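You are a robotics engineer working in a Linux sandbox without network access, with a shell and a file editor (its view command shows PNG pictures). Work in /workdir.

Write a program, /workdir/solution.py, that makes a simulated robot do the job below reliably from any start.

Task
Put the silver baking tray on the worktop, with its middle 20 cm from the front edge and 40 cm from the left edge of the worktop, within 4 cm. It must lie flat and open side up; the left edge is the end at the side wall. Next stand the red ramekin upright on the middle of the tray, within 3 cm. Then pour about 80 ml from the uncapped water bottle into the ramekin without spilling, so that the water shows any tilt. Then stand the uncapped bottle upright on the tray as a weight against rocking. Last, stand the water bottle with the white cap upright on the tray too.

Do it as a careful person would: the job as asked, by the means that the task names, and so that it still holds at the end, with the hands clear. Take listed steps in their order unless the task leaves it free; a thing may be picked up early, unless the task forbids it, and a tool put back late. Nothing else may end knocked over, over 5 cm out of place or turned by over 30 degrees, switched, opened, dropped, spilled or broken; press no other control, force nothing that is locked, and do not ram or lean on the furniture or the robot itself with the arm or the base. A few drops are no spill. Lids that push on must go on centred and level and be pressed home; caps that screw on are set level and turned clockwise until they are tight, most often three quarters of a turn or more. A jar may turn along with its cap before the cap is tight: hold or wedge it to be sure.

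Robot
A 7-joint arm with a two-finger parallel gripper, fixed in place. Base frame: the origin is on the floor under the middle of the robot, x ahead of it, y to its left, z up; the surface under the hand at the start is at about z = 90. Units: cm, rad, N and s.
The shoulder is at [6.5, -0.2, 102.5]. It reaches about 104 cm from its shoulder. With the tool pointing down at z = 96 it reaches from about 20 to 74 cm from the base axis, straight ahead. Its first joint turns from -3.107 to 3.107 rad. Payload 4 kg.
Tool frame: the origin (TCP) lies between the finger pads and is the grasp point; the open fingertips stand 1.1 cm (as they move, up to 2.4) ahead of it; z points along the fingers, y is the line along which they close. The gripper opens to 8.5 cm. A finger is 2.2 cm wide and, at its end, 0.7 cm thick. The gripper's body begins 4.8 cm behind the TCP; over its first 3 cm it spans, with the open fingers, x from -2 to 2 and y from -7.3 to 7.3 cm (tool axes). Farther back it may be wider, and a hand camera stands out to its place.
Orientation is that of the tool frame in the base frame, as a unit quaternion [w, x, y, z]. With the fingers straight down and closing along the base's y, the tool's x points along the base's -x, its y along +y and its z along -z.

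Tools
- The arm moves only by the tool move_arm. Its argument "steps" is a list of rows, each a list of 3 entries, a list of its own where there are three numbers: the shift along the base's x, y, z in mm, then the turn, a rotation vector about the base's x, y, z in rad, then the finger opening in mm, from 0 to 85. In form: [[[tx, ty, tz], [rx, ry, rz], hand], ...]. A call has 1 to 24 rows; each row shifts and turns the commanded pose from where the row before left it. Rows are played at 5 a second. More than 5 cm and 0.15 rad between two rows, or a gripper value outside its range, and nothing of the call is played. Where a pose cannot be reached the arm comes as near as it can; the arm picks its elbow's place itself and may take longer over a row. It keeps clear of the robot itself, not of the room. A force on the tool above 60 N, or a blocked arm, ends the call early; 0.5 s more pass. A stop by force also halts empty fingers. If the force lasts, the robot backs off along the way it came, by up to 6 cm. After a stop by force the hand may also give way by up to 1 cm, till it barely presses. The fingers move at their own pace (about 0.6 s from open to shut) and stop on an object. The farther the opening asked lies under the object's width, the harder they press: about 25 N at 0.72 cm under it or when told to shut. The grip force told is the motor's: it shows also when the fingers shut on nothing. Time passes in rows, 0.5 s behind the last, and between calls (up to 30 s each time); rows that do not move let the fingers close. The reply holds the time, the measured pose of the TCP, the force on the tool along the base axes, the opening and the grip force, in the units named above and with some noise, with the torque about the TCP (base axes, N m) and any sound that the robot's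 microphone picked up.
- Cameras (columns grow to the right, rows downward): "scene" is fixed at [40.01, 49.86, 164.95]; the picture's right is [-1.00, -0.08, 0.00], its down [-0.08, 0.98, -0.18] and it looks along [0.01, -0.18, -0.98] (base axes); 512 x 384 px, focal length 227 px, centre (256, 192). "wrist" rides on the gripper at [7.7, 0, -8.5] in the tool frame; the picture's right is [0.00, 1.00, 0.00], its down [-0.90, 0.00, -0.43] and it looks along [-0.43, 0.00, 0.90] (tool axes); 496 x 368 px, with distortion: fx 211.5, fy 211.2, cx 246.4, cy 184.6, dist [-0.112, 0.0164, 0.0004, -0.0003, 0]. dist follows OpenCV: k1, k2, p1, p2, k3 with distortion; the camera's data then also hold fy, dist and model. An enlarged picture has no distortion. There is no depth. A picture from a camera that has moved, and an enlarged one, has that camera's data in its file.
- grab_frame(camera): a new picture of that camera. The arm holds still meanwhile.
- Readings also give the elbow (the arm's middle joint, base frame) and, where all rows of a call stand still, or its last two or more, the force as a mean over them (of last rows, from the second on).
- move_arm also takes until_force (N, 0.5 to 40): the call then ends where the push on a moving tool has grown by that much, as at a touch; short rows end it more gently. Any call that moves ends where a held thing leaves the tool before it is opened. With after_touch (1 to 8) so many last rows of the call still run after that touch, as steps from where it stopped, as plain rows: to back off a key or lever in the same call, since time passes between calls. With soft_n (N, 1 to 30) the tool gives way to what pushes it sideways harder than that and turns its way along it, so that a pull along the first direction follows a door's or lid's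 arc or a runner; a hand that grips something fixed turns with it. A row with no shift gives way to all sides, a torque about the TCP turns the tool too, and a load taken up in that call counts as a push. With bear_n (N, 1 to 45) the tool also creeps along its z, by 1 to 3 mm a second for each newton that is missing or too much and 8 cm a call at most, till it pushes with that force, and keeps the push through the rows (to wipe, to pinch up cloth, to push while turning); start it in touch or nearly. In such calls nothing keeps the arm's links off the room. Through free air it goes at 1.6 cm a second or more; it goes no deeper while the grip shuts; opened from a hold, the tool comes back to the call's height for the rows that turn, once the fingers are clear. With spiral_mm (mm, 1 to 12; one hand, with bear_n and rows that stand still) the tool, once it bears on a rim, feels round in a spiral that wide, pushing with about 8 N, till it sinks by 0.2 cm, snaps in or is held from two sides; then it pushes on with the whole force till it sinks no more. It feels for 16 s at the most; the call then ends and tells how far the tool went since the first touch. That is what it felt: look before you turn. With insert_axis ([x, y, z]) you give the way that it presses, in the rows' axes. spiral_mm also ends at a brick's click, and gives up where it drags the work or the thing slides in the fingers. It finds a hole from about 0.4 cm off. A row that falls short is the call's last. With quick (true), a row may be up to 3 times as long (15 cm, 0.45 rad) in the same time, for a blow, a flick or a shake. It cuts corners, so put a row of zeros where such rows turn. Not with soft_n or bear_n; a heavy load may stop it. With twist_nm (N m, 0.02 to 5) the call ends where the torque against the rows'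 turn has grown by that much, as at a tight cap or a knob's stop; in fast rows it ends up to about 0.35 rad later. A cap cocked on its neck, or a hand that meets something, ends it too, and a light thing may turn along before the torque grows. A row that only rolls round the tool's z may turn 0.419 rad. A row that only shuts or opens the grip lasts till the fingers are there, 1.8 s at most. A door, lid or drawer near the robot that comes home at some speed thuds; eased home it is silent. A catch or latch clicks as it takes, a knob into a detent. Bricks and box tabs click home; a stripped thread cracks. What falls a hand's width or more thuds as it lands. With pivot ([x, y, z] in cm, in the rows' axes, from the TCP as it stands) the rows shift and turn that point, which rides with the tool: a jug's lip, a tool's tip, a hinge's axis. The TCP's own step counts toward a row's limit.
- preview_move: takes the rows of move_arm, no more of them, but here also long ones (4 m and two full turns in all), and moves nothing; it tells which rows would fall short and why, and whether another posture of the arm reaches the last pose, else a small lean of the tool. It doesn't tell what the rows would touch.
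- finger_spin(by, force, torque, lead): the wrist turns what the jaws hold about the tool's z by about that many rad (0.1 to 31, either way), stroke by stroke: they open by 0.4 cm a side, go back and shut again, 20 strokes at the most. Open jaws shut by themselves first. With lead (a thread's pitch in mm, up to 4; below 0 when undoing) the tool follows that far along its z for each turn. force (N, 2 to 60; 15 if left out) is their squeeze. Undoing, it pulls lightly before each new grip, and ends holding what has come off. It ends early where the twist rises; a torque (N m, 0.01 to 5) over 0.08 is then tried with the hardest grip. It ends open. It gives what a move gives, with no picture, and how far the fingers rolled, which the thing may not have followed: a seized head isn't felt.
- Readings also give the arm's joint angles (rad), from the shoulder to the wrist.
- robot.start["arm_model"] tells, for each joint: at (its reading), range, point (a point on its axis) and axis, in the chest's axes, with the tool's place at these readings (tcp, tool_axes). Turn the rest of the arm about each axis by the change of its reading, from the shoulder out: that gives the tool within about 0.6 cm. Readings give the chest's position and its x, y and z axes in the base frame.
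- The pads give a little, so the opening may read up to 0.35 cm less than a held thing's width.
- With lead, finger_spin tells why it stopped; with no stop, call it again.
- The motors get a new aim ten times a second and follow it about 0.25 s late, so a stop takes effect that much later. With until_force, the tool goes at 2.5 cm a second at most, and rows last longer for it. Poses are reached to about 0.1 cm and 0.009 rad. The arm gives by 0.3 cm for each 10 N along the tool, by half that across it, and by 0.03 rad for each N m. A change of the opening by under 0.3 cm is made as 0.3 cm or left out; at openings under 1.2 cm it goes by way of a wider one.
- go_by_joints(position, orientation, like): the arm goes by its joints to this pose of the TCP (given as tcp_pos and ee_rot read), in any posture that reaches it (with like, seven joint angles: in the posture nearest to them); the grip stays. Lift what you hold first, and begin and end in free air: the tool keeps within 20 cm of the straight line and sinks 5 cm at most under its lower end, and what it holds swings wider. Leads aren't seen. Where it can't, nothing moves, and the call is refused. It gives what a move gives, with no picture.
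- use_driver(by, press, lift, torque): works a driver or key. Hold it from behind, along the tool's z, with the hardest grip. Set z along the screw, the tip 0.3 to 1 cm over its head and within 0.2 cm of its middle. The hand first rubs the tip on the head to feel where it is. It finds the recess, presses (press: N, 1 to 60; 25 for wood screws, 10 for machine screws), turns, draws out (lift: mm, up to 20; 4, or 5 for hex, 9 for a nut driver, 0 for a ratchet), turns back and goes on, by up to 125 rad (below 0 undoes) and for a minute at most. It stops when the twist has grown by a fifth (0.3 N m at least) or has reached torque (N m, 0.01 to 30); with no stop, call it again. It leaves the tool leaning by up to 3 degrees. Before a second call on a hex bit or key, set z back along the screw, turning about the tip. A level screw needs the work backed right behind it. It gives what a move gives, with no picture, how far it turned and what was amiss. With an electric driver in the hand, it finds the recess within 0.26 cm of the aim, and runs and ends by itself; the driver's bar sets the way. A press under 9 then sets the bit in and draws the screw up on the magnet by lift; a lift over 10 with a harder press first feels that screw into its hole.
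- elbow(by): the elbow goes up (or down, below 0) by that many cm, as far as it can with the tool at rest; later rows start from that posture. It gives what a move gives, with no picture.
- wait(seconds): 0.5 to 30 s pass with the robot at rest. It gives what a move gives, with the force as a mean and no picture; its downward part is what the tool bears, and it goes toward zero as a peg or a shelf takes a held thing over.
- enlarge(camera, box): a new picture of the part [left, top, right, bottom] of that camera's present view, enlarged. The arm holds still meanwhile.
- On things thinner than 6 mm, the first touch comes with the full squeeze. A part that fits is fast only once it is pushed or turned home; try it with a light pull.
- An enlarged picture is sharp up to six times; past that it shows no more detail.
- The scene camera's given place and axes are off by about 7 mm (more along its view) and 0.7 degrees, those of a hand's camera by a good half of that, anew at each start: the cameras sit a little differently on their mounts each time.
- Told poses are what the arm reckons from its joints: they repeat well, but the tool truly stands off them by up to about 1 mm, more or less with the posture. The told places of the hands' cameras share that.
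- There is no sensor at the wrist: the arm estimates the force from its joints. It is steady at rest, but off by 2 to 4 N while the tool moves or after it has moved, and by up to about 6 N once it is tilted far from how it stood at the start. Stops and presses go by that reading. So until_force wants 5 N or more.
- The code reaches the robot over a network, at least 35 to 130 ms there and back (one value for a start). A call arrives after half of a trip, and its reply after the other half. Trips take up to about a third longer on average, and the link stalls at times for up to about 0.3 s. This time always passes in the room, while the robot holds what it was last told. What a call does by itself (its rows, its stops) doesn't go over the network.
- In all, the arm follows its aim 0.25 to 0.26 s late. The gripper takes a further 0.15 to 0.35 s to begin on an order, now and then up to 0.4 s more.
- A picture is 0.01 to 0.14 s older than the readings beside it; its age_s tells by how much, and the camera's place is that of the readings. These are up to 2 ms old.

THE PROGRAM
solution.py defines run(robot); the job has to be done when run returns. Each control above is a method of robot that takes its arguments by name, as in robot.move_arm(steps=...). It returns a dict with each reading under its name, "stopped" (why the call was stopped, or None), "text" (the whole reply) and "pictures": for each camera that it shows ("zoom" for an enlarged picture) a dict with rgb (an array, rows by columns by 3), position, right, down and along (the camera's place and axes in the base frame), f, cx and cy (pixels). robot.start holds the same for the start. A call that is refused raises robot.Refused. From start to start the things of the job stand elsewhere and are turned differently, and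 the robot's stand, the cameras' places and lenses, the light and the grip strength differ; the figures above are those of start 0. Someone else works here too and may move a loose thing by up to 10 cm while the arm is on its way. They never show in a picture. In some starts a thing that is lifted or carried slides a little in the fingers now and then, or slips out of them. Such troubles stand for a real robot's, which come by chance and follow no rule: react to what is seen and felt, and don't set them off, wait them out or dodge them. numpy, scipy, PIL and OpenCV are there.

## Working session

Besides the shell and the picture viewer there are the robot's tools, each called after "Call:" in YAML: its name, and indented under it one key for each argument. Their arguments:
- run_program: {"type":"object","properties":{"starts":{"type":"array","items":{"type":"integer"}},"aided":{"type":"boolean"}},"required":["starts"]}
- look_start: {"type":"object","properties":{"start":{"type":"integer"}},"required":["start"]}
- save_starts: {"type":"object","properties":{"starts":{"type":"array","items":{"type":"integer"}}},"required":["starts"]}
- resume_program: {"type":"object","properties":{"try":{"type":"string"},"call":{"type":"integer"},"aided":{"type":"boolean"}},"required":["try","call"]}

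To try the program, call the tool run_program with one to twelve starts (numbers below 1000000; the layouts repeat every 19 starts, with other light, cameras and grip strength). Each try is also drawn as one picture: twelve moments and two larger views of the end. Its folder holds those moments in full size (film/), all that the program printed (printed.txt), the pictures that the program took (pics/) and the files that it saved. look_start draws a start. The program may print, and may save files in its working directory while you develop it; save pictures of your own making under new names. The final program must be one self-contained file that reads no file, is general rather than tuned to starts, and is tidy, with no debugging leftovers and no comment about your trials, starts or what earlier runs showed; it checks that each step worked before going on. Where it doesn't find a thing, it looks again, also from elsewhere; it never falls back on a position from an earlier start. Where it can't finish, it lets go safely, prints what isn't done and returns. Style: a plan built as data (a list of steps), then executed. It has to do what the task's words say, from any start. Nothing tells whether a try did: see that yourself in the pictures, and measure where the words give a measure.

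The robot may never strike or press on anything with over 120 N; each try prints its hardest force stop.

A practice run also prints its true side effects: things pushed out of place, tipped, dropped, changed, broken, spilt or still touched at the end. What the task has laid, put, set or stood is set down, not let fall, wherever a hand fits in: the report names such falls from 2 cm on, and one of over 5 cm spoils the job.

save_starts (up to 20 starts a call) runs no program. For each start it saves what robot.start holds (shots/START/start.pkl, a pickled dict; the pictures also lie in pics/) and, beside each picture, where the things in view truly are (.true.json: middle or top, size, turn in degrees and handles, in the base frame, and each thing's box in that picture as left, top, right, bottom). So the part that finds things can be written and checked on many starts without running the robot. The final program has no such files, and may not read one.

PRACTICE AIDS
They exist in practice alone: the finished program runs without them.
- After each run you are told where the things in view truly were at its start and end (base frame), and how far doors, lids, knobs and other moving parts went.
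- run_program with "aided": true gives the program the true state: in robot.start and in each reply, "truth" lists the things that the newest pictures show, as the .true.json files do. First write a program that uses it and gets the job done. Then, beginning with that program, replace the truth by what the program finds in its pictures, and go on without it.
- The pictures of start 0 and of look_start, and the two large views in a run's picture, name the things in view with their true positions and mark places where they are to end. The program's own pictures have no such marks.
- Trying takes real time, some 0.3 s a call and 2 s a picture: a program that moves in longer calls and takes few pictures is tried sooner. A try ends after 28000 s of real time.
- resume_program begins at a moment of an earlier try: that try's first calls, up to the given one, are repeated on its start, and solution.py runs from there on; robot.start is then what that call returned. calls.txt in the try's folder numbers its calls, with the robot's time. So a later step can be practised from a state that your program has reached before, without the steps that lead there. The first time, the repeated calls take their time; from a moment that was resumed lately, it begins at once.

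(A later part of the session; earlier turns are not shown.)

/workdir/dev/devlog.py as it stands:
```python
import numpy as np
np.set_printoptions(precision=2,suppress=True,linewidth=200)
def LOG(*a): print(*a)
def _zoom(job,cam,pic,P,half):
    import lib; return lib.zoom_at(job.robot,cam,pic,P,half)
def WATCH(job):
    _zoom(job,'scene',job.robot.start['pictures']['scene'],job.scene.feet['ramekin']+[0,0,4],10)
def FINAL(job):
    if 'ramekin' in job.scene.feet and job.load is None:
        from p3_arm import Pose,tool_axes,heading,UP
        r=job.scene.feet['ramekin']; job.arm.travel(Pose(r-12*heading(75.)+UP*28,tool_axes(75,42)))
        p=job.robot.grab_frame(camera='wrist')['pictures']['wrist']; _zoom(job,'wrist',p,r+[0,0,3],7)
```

```bash
cd /workdir; wc -l dev/p*.py; cat dev/p1_base.py
```

```text
  177 dev/p1_base.py
  280 dev/p2_find.py
  143 dev/p3_arm.py
  600 dev/p4_job.py
   11 dev/prof.py
 1211 total
"""Set up a baking tray with a ramekin of water and two bottles on the worktop.

Lengths are in cm, angles in degrees unless a name says otherwise, places in the base frame.
"""
from dataclasses import dataclass
from itertools import combinations

import cv2
import numpy as np
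from scipy import ndimage, optimize
from scipy.spatial.transform import Rotation

UP = np.array([0.0, 0.0, 1.0])
from devlog import LOG, WATCH, FINAL  #DEV

# The job
TRAY_FROM_LEFT, TRAY_FROM_FRONT = 40.0, 20.0
WATER_ML = 80.0

# The things
WORKTOP = 90.0
TRAY_LENGTH, TRAY_WIDTH, TRAY_HEIGHT, TRAY_FLOOR = 39.0, 27.0, 1.8, 0.4
RAMEKIN_RADIUS, RAMEKIN_HEIGHT = 4.5, 4.6
BOTTLE_RADIUS, BOTTLE_HEIGHT, BOTTLE_WALL = 3.15, 19.3, 0.06
BOTTLE_PROFILE = np.array([(0.0, 2.6), (0.8, 3.0), (14.0, 3.0), (15.0, 2.85), (16.0, 2.5), (17.0, 1.95),
                           (17.7, 1.4), (18.1, 1.25), (19.3, 1.25)])     # (height, radius)
NECK_RING, LABEL_LINE = (17.92, 1.37), (12.6, 2.98)                      # (height, radius)

# The robot
UPPER_ARM, FOREARM, WRIST_TO_TOOL = 42.0, 31.4, 31.0
ROWS_A_SECOND, ROWS_A_CALL = 5, 24
OPEN, HALF_OPEN = 85.0, 40.0        # mm

# How things are handled
SAFE_HEIGHT = WORKTOP + 27.0        # the empty hand crosses above the bottles
LIFT = 4.0                          # enough to clear the tray's rim
BOTTLE_GRIP_HEIGHT, BOTTLE_GRIP_PITCH = 9.0, 18.0
BOTTLE_GRIP_FORCE = 18.0            # N; a full squeeze would crush the thin plastic
TRIES = 5


class Trouble(Exception):
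    """A step did not go as planned."""


class Blocked(Trouble):
    """Another thing stands in the way."""


# ---------------------------------------------------------------- geometry

def heading(azimuth):
    """Level unit vectors at these azimuths."""
    a = np.radians(azimuth)
    return np.stack([np.cos(a), np.sin(a), np.zeros_like(a)], -1)


def azimuth_of(vector):
    return float(np.degrees(np.arctan2(vector[1], vector[0])))


def flat(vector):
    return np.asarray(vector, float) * [1, 1, 0]


def length(vector):
    return np.linalg.norm(vector, axis=-1)


def turn(rotation_vector):
    return Rotation.from_rotvec(rotation_vector).as_matrix()


def turn_between(start, end):
    return Rotation.from_matrix(end @ start.T).as_rotvec()


def tool_axes(azimuth, pitch):
    """Fingers toward this azimuth, pitched below level, closing level, camera on top."""
    ahead, p = heading(azimuth), np.radians(pitch)
    z = ahead * np.cos(p) - UP * np.sin(p)
    x = ahead * np.sin(p) + UP * np.cos(p)
    return np.column_stack([x, np.cross(z, x), z])


def grid(centre, reach, step):
    """A level square of points round centre, indexed [x, y]."""
    ticks = np.arange(-reach, reach + step / 2, step)
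    x, y = np.meshgrid(ticks, ticks, indexing="ij")
    return centre + np.stack([x, y, np.zeros_like(x)], -1)


def climb(score, start, steps):
    """The nearest maximum of score, and its value."""
    simplex = np.vstack([start, start + np.diag(steps)])
    best = optimize.minimize(lambda x: -score(x), start, method="Nelder-Mead",
                             options=dict(initial_simplex=simplex, xatol=0.01, fatol=1e-4))
    return best.x, -best.fun


def seen_mean(values, axis=-1, least=0.3):
    """Mean of the values that were in sight; NaN where too few of them were."""
    seen = np.isfinite(values)
    mean = np.where(seen, values, 0).sum(axis) / np.maximum(seen.sum(axis), 1)
    return np.where(seen.mean(axis) >= least, mean, np.nan)


# ---------------------------------------------------------------- pictures

# What the open hand hides from the wrist camera: the right half, as x/z and y/z of its rays.
HAND_OUTLINE = np.array([(0.0, 0.56), (0.42, 0.56), (0.25, 0.38), (0.27, 0.08), (0.52, 0.08),
                         (0.82, 0.28), (1.7, 0.6), (1.7, 1.6), (0.0, 1.6)])


class Camera:
    """What all wrist pictures of one run share: the error of the mount and the colour cast."""

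    def __init__(self):
        self.set_mount(np.zeros(6))
        self.cast = np.zeros(2, np.float32)

    def set_mount(self, error):
        self.error = np.array(error)
        self.shift, self.twist = self.error[:3], turn(np.radians(error[3:]))


class View:
    """A wrist picture, as brightness and colour ratios that can be read at points in the room."""

    def __init__(self, picture, camera, mask_hand=True):
        self.camera = camera
        self.told_position = np.array(picture["position"], float)
        self.told_axes = np.column_stack([picture["right"], picture["down"], picture["along"]])
        self.focal = np.array([picture["f"], picture.get("fy", picture["f"])])
        self.centre = np.array([picture["cx"], picture["cy"]]) - 0.5
        self.radial = picture.get("dist", (0, 0))[:2]
        logs = np.log(picture["rgb"].astype(np.float32) + 4)
        if mask_hand:
            for side in (1, -1):
                outline = self.pixels_of(ndimage.zoom(HAND_OUTLINE * [side, 1], (6, 1), order=1))
                cv2.fillPoly(logs, [outline.astype(np.int32)], (np.nan,) * 3)
        self.light = logs.mean(2)
        self.ratios = -np.diff(logs, axis=2)

    @property
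    def position(self):
        return self.told_position + self.told_axes @ self.camera.shift

    @property
    def axes(self):
        return self.told_axes @ self.camera.twist

    @property
    def red(self):
        """Red against green; 0 for grey."""
        return self.ratios[..., 0] - self.camera.cast[0]

    @property
    def yellow(self):
        """Green against blue; 0 for grey."""
        return self.ratios[..., 1] - self.camera.cast[1]

    def pixels_of(self, slopes):
        r2 = np.minimum((slopes ** 2).sum(-1, keepdims=True), 4.0)
        return self.centre + self.focal * slopes * (1 + self.radial[0] * r2 + self.radial[1] * r2 ** 2)

    def project(self, points):
        local = (points - self.position) @ self.axes
        return self.pixels_of(local[..., :2] / np.maximum(local[..., 2:], 1e-3))

    def sample(self, image, points):
        """The image's values at these points of the room; NaN where they are out of sight."""
        return read_pixels(image, self.project(points))


def read_pixels(image, pixels):
    return ndimage.map_coordinates(image, np.moveaxis(pixels, -1, 0)[::-1], order=1, cval=np.nan)
```

```bash
cd /workdir; cat dev/p2_find.py
```

```text
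from p1_base import *  #DEV


# ---------------------------------------------------------------- finding things

def woodness(view):
    """1 on bare wood, 0 on anything grey."""
    return np.clip((view.red + view.yellow - 0.22) / 0.2, 0, 1)


def balance_colours(camera, views):
    """Take the colour cast from the grey parts of these views."""
    ratios = np.vstack([v.ratios[(v.light > 3.8) & (v.light < 5.45)] for v in views])
    warmth = ratios.sum(1)
    camera.cast = np.median(ratios[warmth < np.percentile(warmth, [10, 90]).mean() - 0.1], 0)


def grain_matches(views, plane):
    """Spots of wood grain that two views share, as (view, ray, other view, other ray)."""
    maps = []
    for view in views:
        grain = view.sample(view.light, plane)
        facing = (view.position - plane)[..., 2] / length(view.position - plane) > 0.4
        wood = facing & (view.sample(woodness(view), plane) > 0.5)
        grain = np.nan_to_num(grain)
        grain = ndimage.gaussian_filter(grain, 1) - ndimage.gaussian_filter(grain, 5)
        maps.append((np.clip(128 + 900 * grain, 0, 255).astype(np.uint8), ndimage.minimum_filter(wood, 15)))
    for i, j in combinations(range(len(views)), 2):
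        (one, wood_one), (other, wood_other) = maps[i], maps[j]
        spots = cv2.goodFeaturesToTrack(one, 120, 0.01, 9, mask=(wood_one & wood_other).astype(np.uint8), blockSize=13)
        if spots is None:
            continue
        found, there, _ = cv2.calcOpticalFlowPyrLK(one, other, spots, None, winSize=(21, 21), maxLevel=2)
        again, back, _ = cv2.calcOpticalFlowPyrLK(other, one, found, None, winSize=(21, 21), maxLevel=2)
        good = (there & back).ravel().astype(bool) & (length(again - spots).ravel() < 0.5)
        rays = []
        for view, cells in ((views[i], spots), (views[j], found)):
            row, column = cells[good, 0, 1:], cells[good, 0, :1]
            points = plane[0, 0] + row * (plane[1, 0] - plane[0, 0]) + column * (plane[0, 1] - plane[0, 0])
            rays += [view, (points - view.position) @ view.axes]
        yield rays


def calibrate(camera, views, middle):
    """Fit the camera's mount so that the views agree on where the worktop's grain lies."""
    def on_surface(view, rays):
        rays = rays @ view.axes.T
        return (view.position + rays * (middle[2] - view.position[2]) / rays[:, 2:])[:, :2]

    def misfit(error, matches):
        camera.set_mount(error)
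        gaps = [on_surface(one, rays) - on_surface(other, other_rays) for one, rays, other, other_rays in matches]
        return np.r_[np.concatenate(gaps).ravel() / 0.08, error / 0.5]

    for _ in range(2):
        matches = list(grain_matches(views, grid(middle, 60, 0.25)))
        if sum(len(match[1]) for match in matches) < 30:
            return
        camera.set_mount(optimize.least_squares(misfit, camera.error, loss="soft_l1", args=(matches,)).x)
    camera.dbg = (sum(len(m[1]) for m in matches), np.median(np.abs(misfit(camera.error, matches))) * .08, camera.error)  #DEV


def mosaic(views, feature, plane):
    """A feature of the pictures laid onto a level plane."""
    return seen_mean(np.array([view.sample(feature(view), plane) for view in views]), 0, least=1e-6)


def outer_edge(wood, plane, azimuth):
    """The line across this azimuth at which the wood begins: (its length in sight, azimuth, offset)."""
    normal, cell = heading(azimuth), length(plane[1, 0] - plane[0, 0])
    offsets = plane @ normal
    rise = np.nan_to_num(np.dstack(np.gradient(wood))) @ normal[:2]
    near_first_wood = np.abs(offsets - np.percentile(offsets[wood > 0.5], 2)) < 5
    votes, bounds = np.histogram(offsets[near_first_wood], np.arange(-150, 150, 0.25),
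                                 weights=rise[near_first_wood] * cell)
    votes = np.convolve(votes, np.hanning(11), "same")
    return votes.max(), azimuth, bounds[votes.argmax()] + 0.125


def find_front_edge(views, middle):
    """The direction into the worktop and the front edge's distance from the robot, or None."""
    plane = grid(middle, 70, 0.5)
    wood = mosaic(views, woodness, plane)
    if (wood > 0.5).sum() < 2000:
        return None
    lines = [outer_edge(wood, plane, a) for a in azimuth_of(middle) + np.arange(-90, 90, 1.5)]
    rough = max(lines, key=lambda line: line[0] * (line[2] > 10))[1]
    extent, azimuth, offset = max(outer_edge(wood, plane, a) for a in rough + np.arange(-1.5, 1.5, 0.1))
    return (heading(azimuth), offset) if extent > 30 else None


def find_left_edge(views, middle, inward, front):
    """The left edge's offset along the front edge, or None."""
    plane = grid(middle, 90, 0.5)
    wood = mosaic(views, woodness, plane)
    wood[np.abs(plane @ inward - front - 16) > 15] = np.nan
    extent, _, offset = outer_edge(wood, plane, azimuth_of(inward) - 90)
    return offset if extent > 12 else None


def tray_outline(azimuth, margin):
    """Points along the straight parts of the tray's rim, moved outward by margin."""
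    along, across = heading(azimuth), heading(azimuth + 90)
    half_length, half_width = TRAY_LENGTH / 2, TRAY_WIDTH / 2
    sides = [(along, half_length, across, half_width), (across, half_width, along, half_length)]
    return np.vstack([np.arange(2 - reach, reach - 1.9)[:, None] * run + sign * (out + margin) * normal
                      for run, reach, normal, out in sides for sign in (1, -1)])


def find_tray(views, near, reach):
    """The tray's middle (at the height of near) and its long side's azimuth, or None."""
    rim = near + UP * TRAY_HEIGHT
    plane = grid(rim, reach + 26, 1.0)
    wood = np.nan_to_num(mosaic(views, woodness, plane), nan=0.4).astype(np.float32)
    guesses = []
    for azimuth in np.arange(0.0, 180.0, 3.0):
        kernel = np.zeros((53, 53), np.float32)
        for margin, sign in ((1.2, 1), (-1.2, -1)):
            cells = np.round(tray_outline(azimuth, margin)[:, :2] + 26).astype(int)
            np.add.at(kernel, tuple(cells.T), sign)
        fit = cv2.matchTemplate(wood, kernel, cv2.TM_CCORR)
        i, j = np.unravel_index(fit.argmax(), fit.shape)
        guesses.append((fit[i, j], *plane[i + 26, j + 26, :2], azimuth))
    maps = [(view, woodness(view)) for view in views]

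    def contrast(pose, margin):
        outside, inside = (np.r_[pose[:2], rim[2]] + tray_outline(pose[2], m) for m in (margin, -margin))
        steps = [view.sample(image, outside) - view.sample(image, inside) for view, image in maps]
        return np.nan_to_num(seen_mean(seen_mean(np.array(steps), 0, least=1e-6), least=0.5))

    pose, _ = climb(lambda p: contrast(p, 0.6) + contrast(p, 0.3) + contrast(p, 0.15),
                    np.array(max(guesses)[1:]), [0.7, 0.7, 2])
    find_tray.dbg = contrast(pose, 0.8)  #DEV
    return (np.r_[pose[:2], near[2]], pose[2]) if contrast(pose, 0.8) > 0.55 else None


def find_ramekin(views, near, reach):
    """The foot of an upright ramekin that stands at the height of near, or None."""
    circle = heading(np.arange(0.0, 360.0, 7.5))
    maps = [(view, np.clip(view.red - view.yellow, 0, 0.8)) for view in views]

    def ring(middles, radius):
        points = middles[..., None, :] + radius * circle
        return seen_mean(np.array([view.sample(image, points) for view, image in maps]), 0, least=1e-6)

    def contrast(middles, slack):
        """Red on the rim's outer edge, and none within it nor beyond it."""
        rim = np.sqrt(np.max([ring(middles, RAMEKIN_RADIUS - 0.1 + s) for s in slack], 0))
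        within, beyond = ring(middles, RAMEKIN_RADIUS - 0.9), ring(middles, RAMEKIN_RADIUS + 0.6)
        return np.nan_to_num(seen_mean(rim - 2 * within - 0.3 * beyond, least=0.45))

    plane = grid(near + UP * RAMEKIN_HEIGHT, reach, 0.35)
    redness = np.nan_to_num([view.sample(image, plane) for view, image in maps]).max(0)
    guesses = plane[ndimage.maximum_filter(redness, 27) > 0.25]
    if not len(guesses):
        return None
    guess = guesses[contrast(guesses, (-0.2, 0, 0.2)).argmax()]
    fit, score = climb(lambda p: contrast(np.r_[p[:2], guess[2]], [np.clip(p[2], -0.25, 0.25)]),
                       np.r_[guess[:2], 0], [0.15, 0.15, 0.1])
    find_ramekin.dbg = score  #DEV
    return np.r_[fit[:2], near[2]] if score > 0.2 else None


def label_hue(view):
    """Above 0 on a bottle's cream label, below 0 on its brown band; 0 on wood and on grey."""
    hue = np.clip(view.yellow - 1.75 * view.red, -0.15, 0.2)
    plain = (view.light < 3.9) | (view.red - view.yellow > 0.15)
    return np.where(plain, 0, hue)


def bottle_face(view, feet, heights, sides):
    """Points on the side of upright bottles that faces the camera, indexed [bottle, height, side]."""
    toward = flat(view.position - feet)[..., None, None, :]
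    toward /= length(toward)[..., None]
    radius = np.interp(heights, *BOTTLE_PROFILE.T)[:, None]
    bulge = np.sqrt(np.maximum(radius ** 2 - sides ** 2, 0))
    return (feet[..., None, None, :] + heights[:, None, None] * UP
            + sides[:, None] * np.cross(UP, toward) + bulge[..., None] * toward)


def label_match(view, hue, feet, step):
    """How well the view shows a bottle's label above each of these feet."""
    heights, sides = np.arange(7.0, 14.2, step), np.arange(-4.0, 4.01, step)
    profile = np.interp(heights, [7.7, 8.2, 8.7, 9.4, 12.3, 13.0], [-0.2, -0.8, -0.7, 1, 1, 0])
    pattern = profile[:, None] * np.interp(np.abs(sides), [2.8, 3.3], [1, 0])
    pattern = (pattern - pattern.mean()) / pattern.std()
    seen = view.sample(hue, bottle_face(view, feet, heights, sides))
    seen = seen.reshape(*seen.shape[:-2], -1)
    seen = seen - seen_mean(seen)[..., None]
    return seen_mean(seen * pattern.ravel(), least=0.75) / np.sqrt(seen_mean(seen ** 2) + 0.03 ** 2)


def find_bottles(views, near, reach):
    """The feet of upright bottles that stand at the height of near, the surest first."""
    hues = [cv2.GaussianBlur(label_hue(view), (0, 0), 0.6) for view in views]

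    def match(feet, step):
        scores = np.array([label_match(view, hue, feet, step) for view, hue in zip(views, hues)])
        return np.nansum(scores, 0) / np.maximum(np.isfinite(scores).sum(0), min(2, len(views)))

    plane = grid(near, reach, 0.7)
    hints = [view.sample(cv2.blur(hue, (5, 5)), plane + UP * 11) > 0.07 for view, hue in zip(views, hues)]
    guesses = plane[ndimage.maximum_filter(np.any(hints, 0), 9)]
    scores = match(guesses, 0.5) if len(guesses) else np.zeros(1)
    feet = []
    find_bottles.dbg = []  #DEV
    while scores.max() > 0.3 and len(feet) < 4:
        spot, score = climb(lambda p: match(np.r_[p, near[2]], 0.2), guesses[scores.argmax(), :2], [0.4, 0.4])
        scores[length(guesses - guesses[scores.argmax()]) < 5.5] = 0
        find_bottles.dbg.append(score)  #DEV
        if score > 0.45 and all(length(spot - foot[:2]) > 5.5 for foot in feet):
            feet.append(np.r_[spot, near[2]])
    return feet


def cap_brightness(views, foot):
    """How much brighter than its shoulder a bottle's top is, in the view where it is least so."""
    lifts = []
    for view in views:
        top = bottle_face(view, foot, np.arange(18.5, 19.6, 0.25), np.arange(-1.0, 1.1, 0.25))
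        shoulder = bottle_face(view, foot, np.arange(13.5, 16.6, 0.5), np.arange(-2.0, 2.1, 0.5))
        top, shoulder = (seen_mean(view.sample(view.light, p).ravel(), least=0.7) for p in (top, shoulder))
        lifts.append(top - shoulder)
    cap_brightness.dbg = np.array(lifts)  #DEV
    return min((lift for lift in lifts if np.isfinite(lift)), default=np.nan)


def find_held_bottle(view, foot, axis, closing):
    """Foot and axis of the bottle in the fingers, from its neck ring and its label's brown line.

    foot and axis tell where it is expected, closing is the line along which the fingers close.
    Returns None if the bottle is not in sight there.
    """
    bluish = cv2.GaussianBlur(0.4 * view.light - np.where(view.light > 3.6, view.red + view.yellow, 0), (0, 0), 0.8)
    brown = cv2.GaussianBlur(view.red - 0.4 * view.light, (0, 0), 0.8)
    back = np.cross(axis, closing)
    back *= np.sign(back @ (view.position - foot))
    compass = heading(np.arange(7.5, 360, 15))[:, :2]

    def hoop(middles, radius, angles):
        angles = np.radians(angles)[:, None]
        return middles[..., None, :] + radius * (np.cos(angles) * back + np.sin(angles) * closing)

    def ridge(image, middles, radius, width):
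        """How far the image stands out along the near side of a thin hoop."""
        arc = hoop(middles, radius, np.arange(-45.0, 46.0, 5.0))
        on, above, below = (view.sample(image, arc + shift * axis) for shift in (0, width, -width))
        return np.nan_to_num(seen_mean(np.tanh((on - np.maximum(above, below)) / 0.15), least=0.8))

    def ring(necks):
        """The near side of the ring, and the fall across its outline, which tells its distance."""
        pixels = view.project(hoop(necks, NECK_RING[1], np.arange(0.0, 360.0, 10.0)))
        outermost = np.take_along_axis(pixels, (pixels @ compass.T).argmax(-2)[..., None], -2)
        per_cm = compass * view.focal / ((necks - view.position) @ view.axes[:, 2])[..., None, None]
        fall = read_pixels(bluish, outermost + 0.07 * per_cm) - read_pixels(bluish, outermost + 0.15 * per_cm)
        outline = np.nan_to_num(seen_mean(np.tanh(fall / 0.25), least=0.8))
        return outline + 0.5 * ridge(bluish, necks, NECK_RING[1], 0.24)

    shifts = np.meshgrid(np.arange(-4, 1, 0.06), np.arange(-1.6, 1.7, 0.2), np.arange(-0.4, 0.41, 0.1))
    guesses = foot + NECK_RING[0] * axis + np.stack(shifts, -1).reshape(-1, 3) @ np.array([axis, back, closing])
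    neck, score = climb(ring, guesses[ring(guesses).argmax()], [0.05, 0.05, 0.05])
    leans = np.arange(-0.3, 0.3, 0.003)[:, None]
    axes = np.cos(leans) * axis + np.sin(leans) * back
    line = ridge(brown, neck + axes * (LABEL_LINE[0] - NECK_RING[0]), LABEL_LINE[1], 0.25)
    axis = axes[ndimage.gaussian_filter1d(line, 2).argmax()]
    find_held_bottle.dbg = (score, line.max())  #DEV
    return (neck - NECK_RING[0] * axis, axis) if score > 0.4 else None


def water_level(view, foot, axis):
    """The water's height in a bottle that is held about upright, from the far edge of its surface."""
    heights = np.arange(9.0, 17.0, 0.02)
    radii = np.interp(heights, *BOTTLE_PROFILE.T) - 0.08
    far_side = heading(azimuth_of(foot - view.position) + np.arange(-70.0, 71.0, 2.0))
    edges = (foot + heights[:, None] * axis)[:, None] + radii[:, None, None] * far_side
    warmth = np.nan_to_num(view.sample(2 * view.red + view.yellow, edges))
    warmth = ndimage.uniform_filter1d(warmth, 5, axis=1)
    drop = np.percentile(ndimage.gaussian_filter1d(warmth, 4, axis=0, order=1), 30, axis=1)
    water_level.dbg = (heights, drop)  #DEV
    return heights[drop.argmax()]
```

```bash
cd /workdir; cat dev/p3_arm.py; cat dev/devlog.py; cat dev/build.py
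```

```text
from p2_find import *  #DEV


# ---------------------------------------------------------------- the arm

@dataclass
class Pose:
    position: np.ndarray
    axes: np.ndarray

    def moved(self, shift):
        return Pose(self.position + shift, self.axes)

    def to_room(self, points):
        return self.position + points @ self.axes.T

    def to_tool(self, points):
        return (points - self.position) @ self.axes


def subdivide(poses, step, step_rad):
    """The straight way through these poses in small steps, without the first pose."""
    way = []
    for start, end in zip(poses, poses[1:]):
        shift, twist = end.position - start.position, turn_between(start.axes, end.axes)
        count = int(np.ceil(max(length(shift) / step, length(twist) / step_rad, 1e-6)))
        way += [Pose(start.position + shift * part, turn(twist * part) @ start.axes)
                for part in np.arange(1, count + 1) / count]
    return way


def hand_spheres(opening):
    """Spheres (x, y, z, radius in the tool frame) round fingers, camera and wrist."""
    half = opening / 20
    pairs = [(0, half + 0.4, 0.3, 1.2), (0, half + 0.8, -2.0, 1.4), (0, half / 2 + 3.3, -5.5, 2.0), (8, 2.5, -9.5, 2.8)]
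    middle = [(0, 0, -9, 4.3), (0, 0, -14, 4.6), (0, 0, -19, 4.8), (0, 0, -25, 5.0), (0, 0, -31, 6.5)]
    return np.vstack([pairs, np.multiply(pairs, [1, -1, 1, 1]), middle])


def clearance(poses, spheres, obstacles):
    """The least gap between spheres that ride with the tool and upright cylinders (foot, radius, height)."""
    centres = np.array([pose.to_room(spheres[:, :3]) for pose in poses[:1] + subdivide(poses, 1.5, 0.05)])
    gaps = [np.hypot(np.maximum(length(flat(centres - foot)) - radius, 0),
                     np.maximum(centres[..., 2] - foot[2] - height, 0)) - spheres[:, 3]
            for foot, radius, height in obstacles]
    return min((gap.min() for gap in gaps), default=np.inf)


class Arm:
    """Moves the tool through poses, and raises Trouble where it does not get there."""

    def __init__(self, robot):
        self.robot = robot
        model, chest = robot.start["arm_model"], np.array(robot.start["chest axes"])
        origin = np.array(robot.start["chest position"])
        self.joint_zero, self.limits = np.array(model["at"]), np.array(model["range"]).T
        self.joint_points = origin + np.array(model["point"]) @ chest
        self.joint_axes = np.array(model["axis"]) @ chest
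        self.joint_axes /= length(self.joint_axes)[:, None]
        self.tool_zero = Pose(origin + np.array(model["tcp"]) @ chest, (np.array(model["tool_axes"]) @ chest).T)
        self.opening = OPEN
        self.note(robot.start)

    def note(self, reply):
        self.reading = reply
        w, x, y, z = reply["ee_rot"]
        self.pose = Pose(np.array(reply["tcp_pos"], float), Rotation.from_quat([x, y, z, w]).as_matrix())

    def forward(self, joints):
        """The tool's pose at these joint angles, and the joints' points and axes."""
        rotation, shift, points, axes = np.eye(3), np.zeros(3), [], []
        turns = turn(self.joint_axes * (joints - self.joint_zero)[:, None])
        for point, axis, turned in zip(self.joint_points, self.joint_axes, turns):
            points.append(rotation @ point + shift)
            axes.append(rotation @ axis)
            shift, rotation = shift + rotation @ (point - turned @ point), rotation @ turned
        tool = Pose(rotation @ self.tool_zero.position + shift, rotation @ self.tool_zero.axes)
        return tool, np.array(points), np.array(axes)

    def posture(self, pose):
        """Joint angles with the elbow up for this pose, and their least distance from a limit (rad)."""
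        wrist = pose.to_room(np.array([0, 0, -WRIST_TO_TOOL])) - self.joint_points[1]
        cosine = (wrist @ wrist - UPPER_ARM ** 2 - FOREARM ** 2) / (2 * UPPER_ARM * FOREARM)
        elbow = np.arccos(np.clip(cosine, -1, 0.92))
        shoulder = (np.arctan2(length(wrist[:2]), wrist[2])
                    - np.arctan2(FOREARM * np.sin(elbow), UPPER_ARM + FOREARM * np.cos(elbow)))
        seeds = [np.array([np.radians(azimuth_of(wrist)), shoulder, 0, elbow, roll, 1.3, spin])
                 for roll in (-1.6, -0.8, 0, 0.8, 1.6) for spin in np.arange(-2.5, 2.6, 1)]
        joints = max(seeds, key=lambda seed: np.trace(self.forward(seed)[0].axes.T @ pose.axes))
        freedom = np.diag([1, 1, 0.02, 1, 1, 1, 1])
        for _ in range(40):
            tool, points, axes = self.forward(joints)
            error = np.r_[pose.position - tool.position, 20 * turn_between(tool.axes, pose.axes)]
            if length(error) < 0.05:
                return joints, min((joints - self.limits[0]).min(), (self.limits[1] - joints).min())
            jacobian = np.vstack([np.cross(axes, tool.position - points).T, 20 * axes.T])
            step = freedom @ jacobian.T @ np.linalg.solve(jacobian @ freedom @ jacobian.T + 0.5 * np.eye(6), error)
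            joints = np.clip(joints + step * min(1, 0.3 / np.abs(step).max()), *self.limits)
        return joints, -1.0

    def expect(self, pose):
        if length(pose.position - self.pose.position) > 0.8 or length(turn_between(self.pose.axes, pose.axes)) > 0.05:
            raise Trouble("the arm fell short of its aim")

    def travel(self, pose):
        """Cross free air by the joints."""
        x, y, z, w = Rotation.from_matrix(pose.axes).as_quat().tolist()
        try:
            self.note(self.robot.go_by_joints(position=pose.position.tolist(), orientation=[w, x, y, z],
                                              like=self.posture(pose)[0].tolist()))
        except self.robot.Refused as refusal:
            raise Trouble(f"the arm found no way there ({refusal})") from refusal
        self.expect(pose)

    def play(self, poses, speed, spin, **stops):
        """Go through the poses at speed (cm/s) and spin (degrees/s); returns why it stopped, if it did."""
        way = [self.pose] + subdivide([self.pose, *poses], speed / ROWS_A_SECOND, np.radians(spin) / ROWS_A_SECOND)
        rows = [[(10 * (b.position - a.position)).tolist(), turn_between(a.axes, b.axes).tolist(), self.opening]
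                for a, b in zip(way, way[1:])]
        for first in range(0, len(rows), ROWS_A_CALL):
            self.note(self.robot.move_arm(steps=rows[first:first + ROWS_A_CALL], **stops))
            if self.reading["stopped"]:
                return self.reading["stopped"]
        return None

    def follow(self, *poses, speed=15.0, spin=30.0):
        stopped = self.play(poses, speed, spin)
        if stopped:
            raise Trouble(stopped)
        self.expect(poses[-1])

    def feel(self, pose, force):
        """Go slowly toward the pose; tells whether the tool met something on the way."""
        return self.play([pose], 1.2, 10.0, until_force=force) is not None

    def grip(self, opening):
        """Ask for this opening (mm); returns the fingers' gap (cm) and force (N)."""
        self.opening = float(opening)
        self.note(self.robot.move_arm(steps=[[[0, 0, 0], [0, 0, 0], self.opening]] * 5))
        return self.reading["finger_gap"], self.reading["grasp_force"]

    def wait(self, seconds):
        self.note(self.robot.wait(seconds=seconds))
import numpy as np
np.set_printoptions(precision=2,suppress=True,linewidth=200)
def LOG(*a): print(*a)
def _zoom(job,cam,pic,P,half):
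    import lib; return lib.zoom_at(job.robot,cam,pic,P,half)
def WATCH(job):
    _zoom(job,'scene',job.robot.start['pictures']['scene'],job.scene.feet['ramekin']+[0,0,4],10)
def FINAL(job):
    if 'ramekin' in job.scene.feet and job.load is None:
        from p3_arm import Pose,tool_axes,heading,UP
        r=job.scene.feet['ramekin']; job.arm.travel(Pose(r-12*heading(75.)+UP*28,tool_axes(75,42)))
        p=job.robot.grab_frame(camera='wrist')['pictures']['wrist']; _zoom(job,'wrist',p,r+[0,0,3],7)
import sys,re
dev=len(sys.argv)<2 or sys.argv[1]!='final'
out=''
for f in('p1_base','p2_find','p3_arm','p4_job'):
    t=open(f'/workdir/dev/{f}.py').read()
    t=re.sub(r'^from p\d_\w+ import \*  #DEV\n','',t)
    out+=t
if dev: out=out.replace('from devlog import',"import sys; sys.path.insert(0,'/workdir/dev')\nfrom devlog import")
else: out=''.join(l for l in out.splitlines(True) if not l.rstrip().endswith('#DEV'))
open('/workdir/solution.py','w').write(out); print(len(out.splitlines()),'lines')
```

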